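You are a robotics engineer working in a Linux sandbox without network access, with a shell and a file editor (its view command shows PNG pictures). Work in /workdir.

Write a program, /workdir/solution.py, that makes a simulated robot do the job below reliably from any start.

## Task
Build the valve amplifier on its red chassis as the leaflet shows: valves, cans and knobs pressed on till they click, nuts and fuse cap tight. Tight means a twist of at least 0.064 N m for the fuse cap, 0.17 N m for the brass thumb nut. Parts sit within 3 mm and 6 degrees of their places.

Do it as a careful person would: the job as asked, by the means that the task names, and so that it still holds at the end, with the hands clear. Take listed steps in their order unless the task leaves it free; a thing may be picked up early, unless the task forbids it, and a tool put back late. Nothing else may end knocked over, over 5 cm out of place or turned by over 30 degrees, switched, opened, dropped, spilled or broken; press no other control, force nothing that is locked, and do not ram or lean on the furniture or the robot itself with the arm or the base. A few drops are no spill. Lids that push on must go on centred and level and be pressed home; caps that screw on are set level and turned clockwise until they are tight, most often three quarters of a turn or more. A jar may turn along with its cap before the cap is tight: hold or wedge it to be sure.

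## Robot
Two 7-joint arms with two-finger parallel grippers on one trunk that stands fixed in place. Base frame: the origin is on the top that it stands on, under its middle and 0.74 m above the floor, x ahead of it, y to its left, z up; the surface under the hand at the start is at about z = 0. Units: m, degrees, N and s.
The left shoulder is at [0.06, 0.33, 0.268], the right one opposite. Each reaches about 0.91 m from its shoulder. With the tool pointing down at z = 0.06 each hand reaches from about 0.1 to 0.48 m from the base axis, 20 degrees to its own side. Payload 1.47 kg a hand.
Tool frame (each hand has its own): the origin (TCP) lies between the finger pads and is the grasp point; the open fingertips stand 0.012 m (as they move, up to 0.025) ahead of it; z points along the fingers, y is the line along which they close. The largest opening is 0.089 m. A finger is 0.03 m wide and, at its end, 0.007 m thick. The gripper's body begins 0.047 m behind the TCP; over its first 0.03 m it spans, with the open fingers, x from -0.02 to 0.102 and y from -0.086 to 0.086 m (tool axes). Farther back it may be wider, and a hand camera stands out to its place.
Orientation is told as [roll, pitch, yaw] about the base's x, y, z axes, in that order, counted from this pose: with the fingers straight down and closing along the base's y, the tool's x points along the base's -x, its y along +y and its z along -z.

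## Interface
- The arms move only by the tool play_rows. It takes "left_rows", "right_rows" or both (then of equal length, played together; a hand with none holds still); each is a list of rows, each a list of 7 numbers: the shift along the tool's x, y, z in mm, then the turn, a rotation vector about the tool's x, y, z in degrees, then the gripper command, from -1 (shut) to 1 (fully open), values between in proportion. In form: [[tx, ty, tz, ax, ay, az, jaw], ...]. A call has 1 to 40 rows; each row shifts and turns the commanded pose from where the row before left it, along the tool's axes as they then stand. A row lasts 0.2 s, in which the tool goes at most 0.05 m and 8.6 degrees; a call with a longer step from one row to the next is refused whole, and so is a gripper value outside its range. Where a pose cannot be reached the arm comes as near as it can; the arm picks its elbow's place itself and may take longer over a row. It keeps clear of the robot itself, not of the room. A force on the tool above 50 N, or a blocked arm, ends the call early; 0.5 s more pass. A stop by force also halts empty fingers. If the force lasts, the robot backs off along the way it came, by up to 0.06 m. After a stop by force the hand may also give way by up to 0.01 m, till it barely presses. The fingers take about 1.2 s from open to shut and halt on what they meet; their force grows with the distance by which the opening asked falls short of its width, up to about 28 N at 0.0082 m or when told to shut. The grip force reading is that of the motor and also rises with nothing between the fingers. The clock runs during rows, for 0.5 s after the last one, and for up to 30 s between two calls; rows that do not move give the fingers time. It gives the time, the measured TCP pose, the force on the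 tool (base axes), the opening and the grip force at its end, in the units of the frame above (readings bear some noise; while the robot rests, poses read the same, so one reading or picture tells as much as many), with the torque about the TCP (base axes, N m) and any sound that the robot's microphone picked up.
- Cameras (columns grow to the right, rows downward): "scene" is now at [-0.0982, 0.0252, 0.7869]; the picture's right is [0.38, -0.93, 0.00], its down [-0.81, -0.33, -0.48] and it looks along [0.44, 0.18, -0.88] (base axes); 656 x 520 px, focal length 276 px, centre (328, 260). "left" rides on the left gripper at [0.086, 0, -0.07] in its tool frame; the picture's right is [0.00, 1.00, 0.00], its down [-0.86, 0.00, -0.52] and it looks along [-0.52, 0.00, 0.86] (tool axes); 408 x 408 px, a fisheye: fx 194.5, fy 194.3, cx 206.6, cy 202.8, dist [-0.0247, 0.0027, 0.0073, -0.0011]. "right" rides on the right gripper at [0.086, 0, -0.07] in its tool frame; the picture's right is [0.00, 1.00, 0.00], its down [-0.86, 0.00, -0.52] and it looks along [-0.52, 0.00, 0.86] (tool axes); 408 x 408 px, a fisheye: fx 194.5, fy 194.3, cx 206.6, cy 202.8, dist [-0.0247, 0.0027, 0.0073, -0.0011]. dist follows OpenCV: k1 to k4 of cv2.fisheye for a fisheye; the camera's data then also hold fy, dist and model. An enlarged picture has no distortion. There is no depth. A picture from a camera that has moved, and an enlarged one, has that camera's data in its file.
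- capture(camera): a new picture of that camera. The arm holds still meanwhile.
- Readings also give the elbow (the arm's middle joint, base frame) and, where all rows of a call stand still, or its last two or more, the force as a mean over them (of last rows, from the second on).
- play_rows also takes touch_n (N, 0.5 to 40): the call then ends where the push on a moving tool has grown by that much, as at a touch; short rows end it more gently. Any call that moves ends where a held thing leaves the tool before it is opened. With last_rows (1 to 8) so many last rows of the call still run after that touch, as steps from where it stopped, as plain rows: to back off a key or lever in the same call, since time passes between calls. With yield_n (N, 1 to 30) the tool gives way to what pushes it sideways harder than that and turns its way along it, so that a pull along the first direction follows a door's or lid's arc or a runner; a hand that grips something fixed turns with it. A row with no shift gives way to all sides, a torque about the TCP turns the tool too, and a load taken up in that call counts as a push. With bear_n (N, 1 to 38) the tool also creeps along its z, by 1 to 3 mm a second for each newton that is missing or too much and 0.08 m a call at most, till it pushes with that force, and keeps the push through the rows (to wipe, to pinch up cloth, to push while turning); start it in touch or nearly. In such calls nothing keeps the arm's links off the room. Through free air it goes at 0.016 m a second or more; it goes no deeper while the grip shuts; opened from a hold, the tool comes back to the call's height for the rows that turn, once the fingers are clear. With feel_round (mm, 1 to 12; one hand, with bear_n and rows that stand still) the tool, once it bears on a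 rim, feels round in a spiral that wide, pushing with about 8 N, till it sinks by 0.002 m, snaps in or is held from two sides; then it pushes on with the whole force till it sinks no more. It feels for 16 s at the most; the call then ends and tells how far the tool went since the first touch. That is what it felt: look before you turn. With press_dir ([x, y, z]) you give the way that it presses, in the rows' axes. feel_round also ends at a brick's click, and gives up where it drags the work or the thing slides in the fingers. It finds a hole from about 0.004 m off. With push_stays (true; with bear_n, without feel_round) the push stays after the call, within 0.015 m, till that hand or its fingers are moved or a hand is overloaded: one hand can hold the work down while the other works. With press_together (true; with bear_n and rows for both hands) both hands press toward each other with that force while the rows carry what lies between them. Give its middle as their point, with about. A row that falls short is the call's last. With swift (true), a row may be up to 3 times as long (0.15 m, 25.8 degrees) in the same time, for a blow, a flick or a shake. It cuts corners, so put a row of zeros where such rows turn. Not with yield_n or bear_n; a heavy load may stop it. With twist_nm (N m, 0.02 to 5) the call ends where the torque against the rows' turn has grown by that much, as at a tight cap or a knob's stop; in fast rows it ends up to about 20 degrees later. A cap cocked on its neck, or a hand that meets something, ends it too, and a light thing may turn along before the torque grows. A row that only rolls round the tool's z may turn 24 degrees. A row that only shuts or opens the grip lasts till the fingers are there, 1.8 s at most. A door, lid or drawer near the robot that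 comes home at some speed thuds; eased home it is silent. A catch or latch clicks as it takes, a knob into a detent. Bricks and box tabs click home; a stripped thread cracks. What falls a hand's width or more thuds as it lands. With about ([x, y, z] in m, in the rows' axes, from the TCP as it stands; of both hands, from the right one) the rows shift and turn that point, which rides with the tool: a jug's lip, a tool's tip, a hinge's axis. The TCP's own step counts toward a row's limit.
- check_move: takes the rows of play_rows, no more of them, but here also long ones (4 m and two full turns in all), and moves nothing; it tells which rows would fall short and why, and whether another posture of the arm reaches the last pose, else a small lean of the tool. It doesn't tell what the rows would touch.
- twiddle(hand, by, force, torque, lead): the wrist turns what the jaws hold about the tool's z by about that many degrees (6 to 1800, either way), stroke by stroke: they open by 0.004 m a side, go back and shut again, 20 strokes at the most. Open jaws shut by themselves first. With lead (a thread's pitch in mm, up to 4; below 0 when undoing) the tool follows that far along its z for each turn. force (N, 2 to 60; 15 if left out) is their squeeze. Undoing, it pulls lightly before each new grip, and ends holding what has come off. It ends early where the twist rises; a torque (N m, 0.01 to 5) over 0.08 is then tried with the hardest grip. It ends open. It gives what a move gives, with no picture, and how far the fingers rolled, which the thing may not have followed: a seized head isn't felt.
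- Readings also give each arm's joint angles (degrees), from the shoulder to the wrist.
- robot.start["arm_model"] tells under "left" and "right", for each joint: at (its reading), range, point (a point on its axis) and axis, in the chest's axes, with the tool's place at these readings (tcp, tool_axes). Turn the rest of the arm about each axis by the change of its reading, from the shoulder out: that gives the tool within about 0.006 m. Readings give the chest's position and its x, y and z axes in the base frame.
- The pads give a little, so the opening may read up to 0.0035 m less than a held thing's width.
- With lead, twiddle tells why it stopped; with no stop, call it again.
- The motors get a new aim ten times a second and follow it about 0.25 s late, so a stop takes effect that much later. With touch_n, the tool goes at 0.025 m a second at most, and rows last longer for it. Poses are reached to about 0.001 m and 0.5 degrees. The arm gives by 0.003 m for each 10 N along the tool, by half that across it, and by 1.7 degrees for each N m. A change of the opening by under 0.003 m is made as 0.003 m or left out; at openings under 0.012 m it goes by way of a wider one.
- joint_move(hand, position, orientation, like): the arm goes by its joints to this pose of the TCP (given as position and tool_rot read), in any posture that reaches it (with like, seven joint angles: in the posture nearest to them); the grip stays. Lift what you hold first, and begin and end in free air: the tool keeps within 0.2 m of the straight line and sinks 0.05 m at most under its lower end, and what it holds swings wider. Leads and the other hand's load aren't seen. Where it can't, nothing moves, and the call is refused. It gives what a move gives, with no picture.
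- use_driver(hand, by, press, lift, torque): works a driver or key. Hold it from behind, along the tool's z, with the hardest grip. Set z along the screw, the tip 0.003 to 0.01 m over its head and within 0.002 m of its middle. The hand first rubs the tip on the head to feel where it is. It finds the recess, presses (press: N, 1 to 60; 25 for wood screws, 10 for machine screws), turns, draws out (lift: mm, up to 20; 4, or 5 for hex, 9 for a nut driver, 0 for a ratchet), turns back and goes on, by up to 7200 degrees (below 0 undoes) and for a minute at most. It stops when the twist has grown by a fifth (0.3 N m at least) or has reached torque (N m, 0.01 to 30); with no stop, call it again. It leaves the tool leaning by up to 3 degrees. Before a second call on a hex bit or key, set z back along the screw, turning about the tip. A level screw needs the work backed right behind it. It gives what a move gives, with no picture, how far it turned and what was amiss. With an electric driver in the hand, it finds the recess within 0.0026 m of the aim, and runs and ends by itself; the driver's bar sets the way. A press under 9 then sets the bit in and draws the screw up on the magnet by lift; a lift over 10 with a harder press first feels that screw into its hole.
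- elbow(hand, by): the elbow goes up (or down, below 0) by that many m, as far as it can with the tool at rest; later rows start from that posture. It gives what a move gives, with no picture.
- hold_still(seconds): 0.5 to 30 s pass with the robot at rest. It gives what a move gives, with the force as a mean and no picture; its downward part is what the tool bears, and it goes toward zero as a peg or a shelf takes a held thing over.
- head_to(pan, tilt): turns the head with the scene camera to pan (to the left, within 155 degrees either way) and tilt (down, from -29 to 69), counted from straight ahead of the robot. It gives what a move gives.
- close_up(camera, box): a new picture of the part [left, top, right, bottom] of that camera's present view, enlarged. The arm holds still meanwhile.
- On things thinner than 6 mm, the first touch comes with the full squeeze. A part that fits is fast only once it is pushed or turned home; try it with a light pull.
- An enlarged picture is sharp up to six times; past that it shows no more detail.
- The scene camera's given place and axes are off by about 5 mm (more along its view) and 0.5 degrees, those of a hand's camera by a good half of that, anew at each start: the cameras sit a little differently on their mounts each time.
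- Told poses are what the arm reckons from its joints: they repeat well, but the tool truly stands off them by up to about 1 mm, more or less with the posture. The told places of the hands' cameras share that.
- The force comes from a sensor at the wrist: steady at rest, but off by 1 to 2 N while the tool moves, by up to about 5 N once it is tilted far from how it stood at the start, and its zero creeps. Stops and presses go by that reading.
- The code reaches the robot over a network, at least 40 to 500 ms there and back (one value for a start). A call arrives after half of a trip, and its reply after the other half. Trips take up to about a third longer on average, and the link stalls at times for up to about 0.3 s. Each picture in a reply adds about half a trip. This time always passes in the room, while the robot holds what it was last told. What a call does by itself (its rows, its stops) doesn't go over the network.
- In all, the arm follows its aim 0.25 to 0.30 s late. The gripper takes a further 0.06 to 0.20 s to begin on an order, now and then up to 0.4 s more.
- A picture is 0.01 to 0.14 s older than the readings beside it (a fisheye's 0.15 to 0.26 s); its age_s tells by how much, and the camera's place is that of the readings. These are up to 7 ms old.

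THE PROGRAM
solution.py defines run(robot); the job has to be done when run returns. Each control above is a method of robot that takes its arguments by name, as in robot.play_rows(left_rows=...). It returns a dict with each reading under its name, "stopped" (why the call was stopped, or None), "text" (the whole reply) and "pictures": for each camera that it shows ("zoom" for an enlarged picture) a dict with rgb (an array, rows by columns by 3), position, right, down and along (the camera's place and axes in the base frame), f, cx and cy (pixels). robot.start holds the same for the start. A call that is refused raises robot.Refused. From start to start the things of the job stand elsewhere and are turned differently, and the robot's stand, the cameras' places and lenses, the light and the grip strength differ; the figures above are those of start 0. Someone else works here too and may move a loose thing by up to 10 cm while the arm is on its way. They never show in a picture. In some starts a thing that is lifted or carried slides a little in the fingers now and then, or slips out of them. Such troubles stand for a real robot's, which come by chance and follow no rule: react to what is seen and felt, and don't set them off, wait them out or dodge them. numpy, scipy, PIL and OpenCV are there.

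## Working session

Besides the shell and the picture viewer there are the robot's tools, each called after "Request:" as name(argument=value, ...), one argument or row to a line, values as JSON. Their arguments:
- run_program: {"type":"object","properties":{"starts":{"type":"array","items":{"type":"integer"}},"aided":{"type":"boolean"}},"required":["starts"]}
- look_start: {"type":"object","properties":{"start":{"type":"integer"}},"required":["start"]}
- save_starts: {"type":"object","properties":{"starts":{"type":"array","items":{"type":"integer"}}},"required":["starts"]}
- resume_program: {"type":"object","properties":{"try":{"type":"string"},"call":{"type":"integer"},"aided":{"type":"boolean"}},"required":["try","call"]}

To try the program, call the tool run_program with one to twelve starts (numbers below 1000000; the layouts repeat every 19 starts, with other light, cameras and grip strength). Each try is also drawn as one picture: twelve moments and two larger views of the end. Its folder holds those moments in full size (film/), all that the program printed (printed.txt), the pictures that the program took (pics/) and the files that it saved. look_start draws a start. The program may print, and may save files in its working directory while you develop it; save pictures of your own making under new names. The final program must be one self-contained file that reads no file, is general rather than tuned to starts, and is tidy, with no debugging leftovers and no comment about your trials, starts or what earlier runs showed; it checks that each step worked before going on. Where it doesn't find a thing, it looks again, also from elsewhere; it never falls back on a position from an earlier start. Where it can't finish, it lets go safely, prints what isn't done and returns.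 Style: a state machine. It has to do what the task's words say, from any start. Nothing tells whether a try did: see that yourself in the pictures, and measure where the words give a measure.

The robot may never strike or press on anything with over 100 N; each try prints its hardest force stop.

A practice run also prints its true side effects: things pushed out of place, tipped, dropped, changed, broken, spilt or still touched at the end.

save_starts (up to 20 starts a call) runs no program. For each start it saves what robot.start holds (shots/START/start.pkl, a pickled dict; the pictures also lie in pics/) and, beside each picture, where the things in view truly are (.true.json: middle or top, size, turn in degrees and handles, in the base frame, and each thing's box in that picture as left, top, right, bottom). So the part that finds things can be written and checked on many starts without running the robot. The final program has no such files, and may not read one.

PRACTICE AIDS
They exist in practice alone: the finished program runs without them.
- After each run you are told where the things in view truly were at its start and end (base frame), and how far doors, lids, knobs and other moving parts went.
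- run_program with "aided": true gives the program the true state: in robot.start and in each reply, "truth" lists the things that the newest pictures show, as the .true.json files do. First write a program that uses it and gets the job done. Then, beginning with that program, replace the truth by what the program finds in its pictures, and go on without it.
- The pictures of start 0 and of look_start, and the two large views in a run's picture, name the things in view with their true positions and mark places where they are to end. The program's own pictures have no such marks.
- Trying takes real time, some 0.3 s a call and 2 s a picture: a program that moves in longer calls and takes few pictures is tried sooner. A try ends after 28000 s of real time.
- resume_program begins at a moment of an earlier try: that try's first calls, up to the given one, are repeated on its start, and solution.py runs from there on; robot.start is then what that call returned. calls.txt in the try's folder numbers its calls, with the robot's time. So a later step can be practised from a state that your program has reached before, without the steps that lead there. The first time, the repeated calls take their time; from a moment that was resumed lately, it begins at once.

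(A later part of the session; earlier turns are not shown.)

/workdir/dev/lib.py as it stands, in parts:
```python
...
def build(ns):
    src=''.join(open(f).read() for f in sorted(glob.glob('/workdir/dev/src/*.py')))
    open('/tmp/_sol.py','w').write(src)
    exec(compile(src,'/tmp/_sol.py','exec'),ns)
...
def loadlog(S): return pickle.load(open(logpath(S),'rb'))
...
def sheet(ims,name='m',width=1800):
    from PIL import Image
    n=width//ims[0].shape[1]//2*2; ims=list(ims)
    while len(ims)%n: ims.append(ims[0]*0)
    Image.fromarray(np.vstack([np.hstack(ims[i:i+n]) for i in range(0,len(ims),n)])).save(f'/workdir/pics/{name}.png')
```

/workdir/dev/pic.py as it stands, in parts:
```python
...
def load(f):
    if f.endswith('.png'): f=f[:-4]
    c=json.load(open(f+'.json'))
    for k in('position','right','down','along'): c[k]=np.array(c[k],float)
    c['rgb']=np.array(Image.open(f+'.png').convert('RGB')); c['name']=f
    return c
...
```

```bash
cd /workdir; cat dev/f1.py dev/f2.py dev/f3.py dev/f4.py dev/v1.py dev/a1.py dev/a2.py dev/mont.py; ls /tmp/*.pkl; python -c "
import json,glob
for f in sorted(glob.glob('shots/0/pics/*.true.json'))[:3]:
    d=json.load(open(f)); print(f,d.keys())
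    for t in d['things']: print('  ',{k:v for k,v in t.items() if k!='box'})
"
```

```text
# label by truth centre + edge fit
from lib import *
build(globals()); G=globals()
rng=np.random.default_rng(0); out={}; t0=time.time()
for S in range(100,119):
    V={h:survey_views(S,h,G) for h in REG}; out[S]=[]
    for t in truth(S):
        k=kind_of(t['name'],G)
        if k is None: continue
        C=np.array(t['centre']); views=V['left' if C[1]>.2 else 'right']; tilt=np.radians(t['tilt'])
        ax=heading(np.arange(0,360,4.))*np.sin(tilt)+np.cos(tilt)*UP
        sc=agreement(k,np.tile(C,(90,1)),ax,views,0.001); i=sc.argmax()
        c,a,s=refine(k,np.tile(C,(2,1)),ax[[i,(i+45)%90]],views,0.0006,0.0007,8,rng); j=s.argmax()
        out[S].append((t['name'],C,t['tilt'],c[j],a[j],s[j],s[1-j]))
print(time.time()-t0)
pickle.dump(out,open('/tmp/lab.pkl','wb'))
np.set_printoptions(precision=2,suppress=True,linewidth=200)
import collections
d=collections.defaultdict(list)
for S in out:
    for n,C,tilt,c,a,s,s2 in out[S]: d[n,tilt>60 and tilt<120].append([(c-C)@a*1e3,(c-C)[2]*1e3,np.linalg.norm((c-C)-((c-C)@a)*a)*1e3,angle_between(a,UP)-tilt,s,s-s2])
for n,v in sorted(d.items()): print(n,len(v),np.median(v,0),np.std(v,0))
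from lib import *
build(globals()); G=globals()
lab=pickle.load(open('/tmp/lab.pkl','rb')); ims=[]
for S in map(int,sys.argv[1:]):
    V={h:survey_views(S,h,G,0.0005) for h in REG}
    for n,C,tilt,c,a,s,s2 in lab[S]:
        for v in V['left' if C[1]>.2 else 'right']: ims.append(draw(v,Part(kind_of(n,G),c,a),G,220,text=f'{S} {s:.2f} {s2:.2f}'))
sheet(ims)
from lib import *
build(globals()); G=globals()
cv2.setNumThreads(1)
cal=pickle.load(open('cal.pkl','rb')); rng=np.random.default_rng(0)
KS=[RECTIFIER,POWER_VALVE,SMALL_VALVE,CAN,CAP,KNOB,NUT]
for S in map(int,sys.argv[1:]):
    t0=time.time(); out=[]
    for h in REG:
        V=survey_views(S,h,G)
        for v in V:
            for s in Chassis(*cal[S][0]).solids()[:3]+[box([.56,.18,0],[.2,.46,.001])]*(S in(102,107,116,115,109,104,106,100,117,101)): v.hide(s.surface(0.05))
        for k in KS:
            for p in candidates(k,V,REG[h],0.22,rng): out.append((k.name,p.centre,p.axis,p.score,agreement(k,p.centre[None],p.axis[None],V,0.5*MM,True)[:,0]))
    pickle.dump(out,open(f'/tmp/cand{S}.pkl','wb')); print(S,len(out),round(time.time()-t0,1),flush=True)
from lib import *
build(globals()); G=globals()
import collections
np.set_printoptions(precision=2,suppress=True,linewidth=200)
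KS={k.name:k for k in[RECTIFIER,POWER_VALVE,SMALL_VALVE,CAN,CAP,KNOB,NUT]}
lab=pickle.load(open('/tmp/lab.pkl','rb'))
T=collections.defaultdict(list);F=collections.defaultdict(list)
for S in lab:
    C=pickle.load(open(f'/tmp/cand{S}.pkl','rb'))
    tr=[(kind_of(l[0],G),l[1],l[2],l[4]) for l in lab[S]]
    for k,c,tilt,a in tr:
        m=[x for x in C if x[0]==k.name and np.linalg.norm(x[1]-c)<0.008]
        if not m: print('MISSED',S,k.name,c,tilt); continue
        x=max(m,key=lambda x:x[3]); T[k.name].append([x[3],*x[4]])
        e=np.linalg.norm(x[1]-c)*1e3; da=angle_between(x[2],a); dt=angle_between(x[2],UP)-tilt
        if e>4 or min(da,180-da)>10 or abs(dt)>10 or (da>90 and k not in (CAN,CAP)): print('off',S,k.name,c,tilt,'e %.1f da %.0f dt %.0f s %.2f'%(e,da,dt,x[3]))
    for x in C:
        if any(x[0]==k.name and np.linalg.norm(x[1]-c)<0.02 for k,c,_,_ in tr): continue
        on=[k.name for k,c,_,a in tr if min(s.distance(x[1]) for s in Part(k,c,a).solids())<0.004]
        F[x[0]].append((round(x[3],2),S,x[1].round(3),x[4],on))
for k in KS:
    t=np.array(T[k]); print(k,'true min',t.min(0),'med',np.median(t,0),'max',t.max(0))
    for on in(0,1):
        for f in sorted([f for f in F[k] if bool(f[4])==on],key=lambda f:-f[0])[:3]: print('     ',*f)
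from lib import *
build(globals())
from PIL import Image
cal=pickle.load(open('cal.pkl','rb'))
REG={'right':(0.04,0.46,-0.34,0.10),'left':(0.08,0.50,0.28,0.72)}
def mosaic(S,h,k,step=0.0006):
    log=loadlog(S); x0,x1,y0,y1=REG[h]
    pts=lattice(x0+step*np.arange(int(.42/step)),y0+step*np.arange(int(.44/step)),0.0)
    out=np.zeros(pts.shape); best=np.zeros(pts.shape[:2])
    for l in log:
        if l[0]==f'sur{k}' and l[1]==h:
            c,i=resample(l[2],cal[S][1][h],pts); s=i>best; out[s]=c[s]; best[s]=i[s]; eye=l[2]['position']
    print(S,h,k,eye.round(3),l[2]['f'],l[2]['rgb'].shape)
    return np.clip(out,0,255).astype(np.uint8)[::-1,::-1]
if __name__=='__main__':
    S=int(sys.argv[1])
    Image.fromarray(np.vstack([np.hstack([mosaic(S,h,k) for h in('left','right')]) for k in(0,1)])).save('../pics/m.png')
from lib import *
build(globals()); G=globals()
from PIL import Image
lab=pickle.load(open('/tmp/lab.pkl','rb')); A={}; st=[]
for S in lab:
    V={h:survey_views(S,h,G,0.0005) for h in REG}
    for n,C,tilt,c,a,s,s2 in lab[S]:
        k=kind_of(n,G)
        if 'valve' not in n: continue
        for v in V['left' if C[1]>.2 else 'right']:
            if tilt<20:
                if len(st)<16: st.append(draw(v,Part(k,C,UP),G,225,0.045,1.3,str(S)))
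                continue
            tw=unit(v.eye-c)
            if abs(tw@a)>0.15: continue
            side=unit(np.cross(a,tw)); zs=np.arange(-48,48,0.16)*MM; rs=np.arange(-24,24,0.16)*MM
            P=c+zs[None,:,None]*a+rs[:,None,None]*side
            im=sampled(v.colours,v.pixels(P))/np.exp(v.wood[0]-5.05); A.setdefault(k.name,[]).append((im,np.linalg.norm(sampled(v.line_field(),v.pixels(P)),axis=-1)))
rows=[]
for n,L in A.items():
    k=[k for k in(RECTIFIER,POWER_VALVE,SMALL_VALVE) if k.name==n][0]
    a=np.clip(np.mean([l[0] for l in L],0)*1.5,0,255); b=np.clip(np.mean([l[1] for l in L],0)*200,0,255)[...,None]*np.ones(3)
    for im in(a,b):
        for z in range(0,90,10): x=int((z-k.length*500+48)/0.16); im[:12,min(x,599)]=(255,0,0)
        for r in range(-20,21,5): im[int((r+24)/0.16),:12]=(255,0,0)
    rows.append(np.vstack([a,b])); print(n,len(L))
Image.fromarray(np.vstack([np.hstack(rows).astype(np.uint8),np.hstack(st[:8]),np.hstack(st[8:16])])).save('../pics/m.png')
from lib import *
build(globals()); G=globals()
from PIL import Image
# nominal-board layouts: average at two heights
rows=[]
for h,C in(('right',(0.30,-0.07)),('left',(0.30,0.495))):
    acc={z:[] for z in(0.009,0.022)}
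    for S in(100,101,103,104,105,108,110,111,112,113,114,116,117,118):
        for v in survey_views(S,h,G,0.0005):
            for z in acc:
                P=lattice(C[0]-np.arange(-.135,.135,.0003)[:900],C[1]-np.arange(-.135,.135,.0003)[:900],z)
                acc[z].append(sampled(v.colours,v.pixels(P))/np.exp(v.wood[0]-5.05))
    ims=[np.clip(np.median(a,0),0,255).astype(np.uint8) for a in acc.values()]
    for im in ims:
        for k in range(-130,131,10): 
            j=int(round(450+k/.3)); n=20 if k%50==0 else 8; im[j,:n]=im[:n,j]=(255,0,0)
    rows.append(np.hstack(ims)); np.save(f'/tmp/board_{h}.npy',np.array(ims))
Image.fromarray(np.vstack(rows)).save('../pics/m.png')
import sys,glob
from PIL import Image, ImageDraw
def mont(files,out='pics/m.png',cols=4,w=400):
    ims=[Image.open(f).convert('RGB') for f in files]
    h=max(int(w*i.height/i.width) for i in ims)
    W=Image.new('RGB',(cols*w,((len(ims)+cols-1)//cols)*h))
    for k,(i,f) in enumerate(zip(ims,files)):
        i=i.resize((w,int(w*i.height/i.width)),Image.LANCZOS) if i.width!=w else i
        ImageDraw.Draw(i).text((3,3),f.split('/')[-1][:-4],fill=(255,255,0))
        W.paste(i,((k%cols)*w,(k//cols)*h))
    W.save(out)
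if __name__=='__main__':
    mont(sys.argv[3:],cols=int(sys.argv[1]),w=int(sys.argv[2]))
/tmp/cand100.pkl
/tmp/cand101.pkl
/tmp/cand102.pkl
/tmp/cand103.pkl
/tmp/cand104.pkl
/tmp/cand105.pkl
/tmp/cand106.pkl
/tmp/cand107.pkl
/tmp/cand108.pkl
/tmp/cand109.pkl
/tmp/cand110.pkl
/tmp/cand111.pkl
/tmp/cand112.pkl
/tmp/cand113.pkl
/tmp/cand114.pkl
/tmp/cand115.pkl
/tmp/cand116.pkl
/tmp/cand117.pkl
/tmp/cand118.pkl
/tmp/col.pkl
/tmp/dials.pkl
/tmp/lab.pkl
shots/0/pics/000_left.true.json dict_keys(['time_s', 'things'])
   {'name': 'amplifier chassis', 'centre': [0.291, 0.206, 0.077], 'size': [0.27, 0.17, 0.153], 'yaw': -159.0, 'tilt': 0, 'foot_top_z': [0.0, 0.153]}
   {'name': 'fuse', 'centre': [0.23, 0.01, 0.025], 'size': [0.006, 0.006, 0.032], 'yaw': -90.0, 'tilt': 0, 'foot_top_z': [0.009, 0.041]}
   {'name': 'valve guard', 'centre': [0.375, -0.07, 0.02], 'size': [0.26, 0.038, 0.006], 'yaw': -90.0, 'tilt': 0, 'foot_top_z': [0.017, 0.023]}
   {'name': 'small valve', 'centre': [0.444, 0.349, 0.011], 'size': [0.021, 0.021, 0.056], 'yaw': 147.0, 'tilt': 90, 'foot_top_z': [-0.003, 0.024]}
   {'name': 'screening can', 'centre': [0.346, 0.51, 0.023], 'size': [0.029, 0.028, 0.063], 'yaw': 131.0, 'tilt': 90, 'foot_top_z': [0.009, 0.037]}
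   {'name': 'power valve', 'centre': [0.305, 0.01, 0.053], 'size': [0.032, 0.032, 0.083], 'yaw': -90.0, 'tilt': 0, 'foot_top_z': [0.011, 0.094]}
   {'name': 'small valve', 'centre': [0.336, 0.412, 0.019], 'size': [0.021, 0.021, 0.056], 'yaw': -166.0, 'tilt': 90, 'foot_top_z': [0.007, 0.032]}
   {'name': 'screening can', 'centre': [0.181, 0.501, 0.021], 'size': [0.029, 0.028, 0.063], 'yaw': 79.0, 'tilt': 77, 'foot_top_z': [0.0, 0.043]}
   {'name': 'power valve', 'centre': [0.305, -0.07, 0.053], 'size': [0.032, 0.032, 0.083], 'yaw': -90.0, 'tilt': 0, 'foot_top_z': [0.011, 0.094]}
   {'name': 'rectifier valve', 'centre': [0.306, -0.185, 0.024], 'size': [0.03, 0.03, 0.071], 'yaw': -13.0, 'tilt': 92, 'foot_top_z': [0.008, 0.039]}
   {'name': 'cream knob', 'centre': [0.262, 0.649, 0.01], 'size': [0.023, 0.023, 0.019], 'yaw': -92.0, 'tilt': 180, 'foot_top_z': [0.0, 0.019]}
   {'name': 'cream knob', 'centre': [0.213, 0.371, 0.011], 'size': [0.023, 0.023, 0.019], 'yaw': 170.0, 'tilt': 86, 'foot_top_z': [-0.004, 0.027]}
   {'name': 'cream knob', 'centre': [0.415, 0.51, 0.019], 'size': [0.023, 0.023, 0.019], 'yaw': 90.0, 'tilt': 0, 'foot_top_z': [0.009, 0.028]}
   {'name': 'fuse cap', 'centre': [0.255, -0.06, 0.021], 'size': [0.023, 0.023, 0.032], 'yaw': 71.0, 'tilt': 90, 'foot_top_z': [0.009, 0.032]}
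   {'name': 'brass thumb nut', 'centre': [0.181, -0.152, 0.009], 'size': [0.024, 0.024, 0.014], 'yaw': -4.0, 'tilt': 21, 'foot_top_z': [-0.002, 0.021]}
   {'name': 'brass thumb nut', 'centre': [0.198, -0.094, 0.016], 'size': [0.024, 0.024, 0.014], 'yaw': 178.0, 'tilt': 0, 'foot_top_z': [0.009, 0.023]}
shots/0/pics/000_right.true.json dict_keys(['time_s', 'things'])
   {'name': 'amplifier chassis', 'centre': [0.291, 0.206, 0.077], 'size': [0.27, 0.17, 0.153], 'yaw': -159.0, 'tilt': 0, 'foot_top_z': [0.0, 0.153]}
   {'name': 'fuse', 'centre': [0.23, 0.01, 0.025], 'size': [0.006, 0.006, 0.032], 'yaw': -90.0, 'tilt': 0, 'foot_top_z': [0.009, 0.041]}
   {'name': 'valve guard', 'centre': [0.375, -0.07, 0.02], 'size': [0.26, 0.038, 0.006], 'yaw': -90.0, 'tilt': 0, 'foot_top_z': [0.017, 0.023]}
   {'name': 'small valve', 'centre': [0.444, 0.349, 0.011], 'size': [0.021, 0.021, 0.056], 'yaw': 147.0, 'tilt': 90, 'foot_top_z': [-0.003, 0.024]}
   {'name': 'screening can', 'centre': [0.346, 0.51, 0.023], 'size': [0.029, 0.028, 0.063], 'yaw': 131.0, 'tilt': 90, 'foot_top_z': [0.009, 0.037]}
   {'name': 'power valve', 'centre': [0.305, 0.01, 0.053], 'size': [0.032, 0.032, 0.083], 'yaw': -90.0, 'tilt': 0, 'foot_top_z': [0.011, 0.094]}
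   {'name': 'small valve', 'centre': [0.336, 0.412, 0.019], 'size': [0.021, 0.021, 0.056], 'yaw': -166.0, 'tilt': 90, 'foot_top_z': [0.007, 0.032]}
   {'name': 'screening can', 'centre': [0.181, 0.501, 0.021], 'size': [0.029, 0.028, 0.063], 'yaw': 79.0, 'tilt': 77, 'foot_top_z': [0.0, 0.043]}
   {'name': 'power valve', 'centre': [0.305, -0.07, 0.053], 'size': [0.032, 0.032, 0.083], 'yaw': -90.0, 'tilt': 0, 'foot_top_z': [0.011, 0.094]}
   {'name': 'rectifier valve', 'centre': [0.306, -0.185, 0.024], 'size': [0.03, 0.03, 0.071], 'yaw': -13.0, 'tilt': 92, 'foot_top_z': [0.008, 0.039]}
   {'name': 'cream knob', 'centre': [0.262, 0.649, 0.01], 'size': [0.023, 0.023, 0.019], 'yaw': -92.0, 'tilt': 180, 'foot_top_z': [0.0, 0.019]}
   {'name': 'cream knob', 'centre': [0.213, 0.371, 0.011], 'size': [0.023, 0.023, 0.019], 'yaw': 170.0, 'tilt': 86, 'foot_top_z': [-0.004, 0.027]}
   {'name': 'cream knob', 'centre': [0.415, 0.51, 0.019], 'size': [0.023, 0.023, 0.019], 'yaw': 90.0, 'tilt': 0, 'foot_top_z': [0.009, 0.028]}
   {'name': 'fuse cap', 'centre': [0.255, -0.06, 0.021], 'size': [0.023, 0.023, 0.032], 'yaw': 71.0, 'tilt': 90, 'foot_top_z': [0.009, 0.032]}
   {'name': 'brass thumb nut', 'centre': [0.181, -0.152, 0.009], 'size': [0.024, 0.024, 0.014], 'yaw': -4.0, 'tilt': 21, 'foot_top_z': [-0.002, 0.021]}
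   {'name': 'brass thumb nut', 'centre': [0.198, -0.094, 0.016], 'size': [0.024, 0.024, 0.014], 'yaw': 178.0, 'tilt': 0, 'foot_top_z': [0.009, 0.023]}
shots/0/pics/000_scene.true.json dict_keys(['time_s', 'things'])
   {'name': 'amplifier chassis', 'centre': [0.291, 0.206, 0.077], 'size': [0.27, 0.17, 0.153], 'yaw': -159.0, 'tilt': 0, 'foot_top_z': [0.0, 0.153]}
   {'name': 'fuse', 'centre': [0.23, 0.01, 0.025], 'size': [0.006, 0.006, 0.032], 'yaw': -90.0, 'tilt': 0, 'foot_top_z': [0.009, 0.041]}
   {'name': 'valve guard', 'centre': [0.375, -0.07, 0.02], 'size': [0.26, 0.038, 0.006], 'yaw': -90.0, 'tilt': 0, 'foot_top_z': [0.017, 0.023]}
   {'name': 'small valve', 'centre': [0.444, 0.349, 0.011], 'size': [0.021, 0.021, 0.056], 'yaw': 147.0, 'tilt': 90, 'foot_top_z': [-0.003, 0.024]}
   {'name': 'screening can', 'centre': [0.346, 0.51, 0.023], 'size': [0.029, 0.028, 0.063], 'yaw': 131.0, 'tilt': 90, 'foot_top_z': [0.009, 0.037]}
   {'name': 'power valve', 'centre': [0.305, 0.01, 0.053], 'size': [0.032, 0.032, 0.083], 'yaw': -90.0, 'tilt': 0, 'foot_top_z': [0.011, 0.094]}
   {'name': 'small valve', 'centre': [0.336, 0.412, 0.019], 'size': [0.021, 0.021, 0.056], 'yaw': -166.0, 'tilt': 90, 'foot_top_z': [0.007, 0.032]}
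   {'name': 'screening can', 'centre': [0.181, 0.501, 0.021], 'size': [0.029, 0.028, 0.063], 'yaw': 79.0, 'tilt': 77, 'foot_top_z': [0.0, 0.043]}
   {'name': 'power valve', 'centre': [0.305, -0.07, 0.053], 'size': [0.032, 0.032, 0.083], 'yaw': -90.0, 'tilt': 0, 'foot_top_z': [0.011, 0.094]}
   {'name': 'rectifier valve', 'centre': [0.306, -0.185, 0.024], 'size': [0.03, 0.03, 0.071], 'yaw': -13.0, 'tilt': 92, 'foot_top_z': [0.008, 0.039]}
   {'name': 'cream knob', 'centre': [0.262, 0.649, 0.01], 'size': [0.023, 0.023, 0.019], 'yaw': -92.0, 'tilt': 180, 'foot_top_z': [0.0, 0.019]}
   {'name': 'cream knob', 'centre': [0.213, 0.371, 0.011], 'size': [0.023, 0.023, 0.019], 'yaw': 170.0, 'tilt': 86, 'foot_top_z': [-0.004, 0.027]}
   {'name': 'cream knob', 'centre': [0.415, 0.51, 0.019], 'size': [0.023, 0.023, 0.019], 'yaw': 90.0, 'tilt': 0, 'foot_top_z': [0.009, 0.028]}
   {'name': 'fuse cap', 'centre': [0.255, -0.06, 0.021], 'size': [0.023, 0.023, 0.032], 'yaw': 71.0, 'tilt': 90, 'foot_top_z': [0.009, 0.032]}
   {'name': 'brass thumb nut', 'centre': [0.181, -0.152, 0.009], 'size': [0.024, 0.024, 0.014], 'yaw': -4.0, 'tilt': 21, 'foot_top_z': [-0.002, 0.021]}
   {'name': 'brass thumb nut', 'centre': [0.198, -0.094, 0.016], 'size': [0.024, 0.024, 0.014], 'yaw': 178.0, 'tilt': 0, 'foot_top_z': [0.009, 0.023]}
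```

View /workdir/start0/pics/000_scene.png

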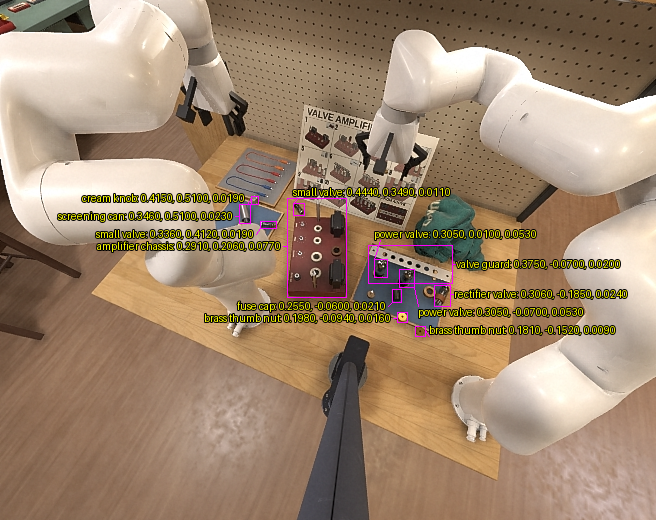

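```bash
cd /workdir
cd dev; cat > w1.py <<'E'
from lib import *
build(globals()); G=globals()
from PIL import Image
cal=pickle.load(open('cal.pkl','rb'))
ims=[]
for S in map(int,sys.argv[1:]):
    log=loadlog(S); pic=log[0][2]
    print(S,pic['position'].round(3),pic['f'])
    ims.append(cv2.resize(pic['rgb'],(450,450)))
sheet(ims)
E
python w1.py 100 101 102 104 106 107 109 114
```

```text
100 [0.16 0.22 0.46] 351.3
101 [0.16 0.22 0.46] 350.5
102 [0.16 0.22 0.46] 350.3
104 [0.16 0.22 0.46] 351.7
106 [0.16 0.22 0.46] 350.3
107 [0.16 0.22 0.46] 351.1
109 [0.16 0.22 0.46] 350.7
114 [0.16 0.22 0.46] 350.5
```

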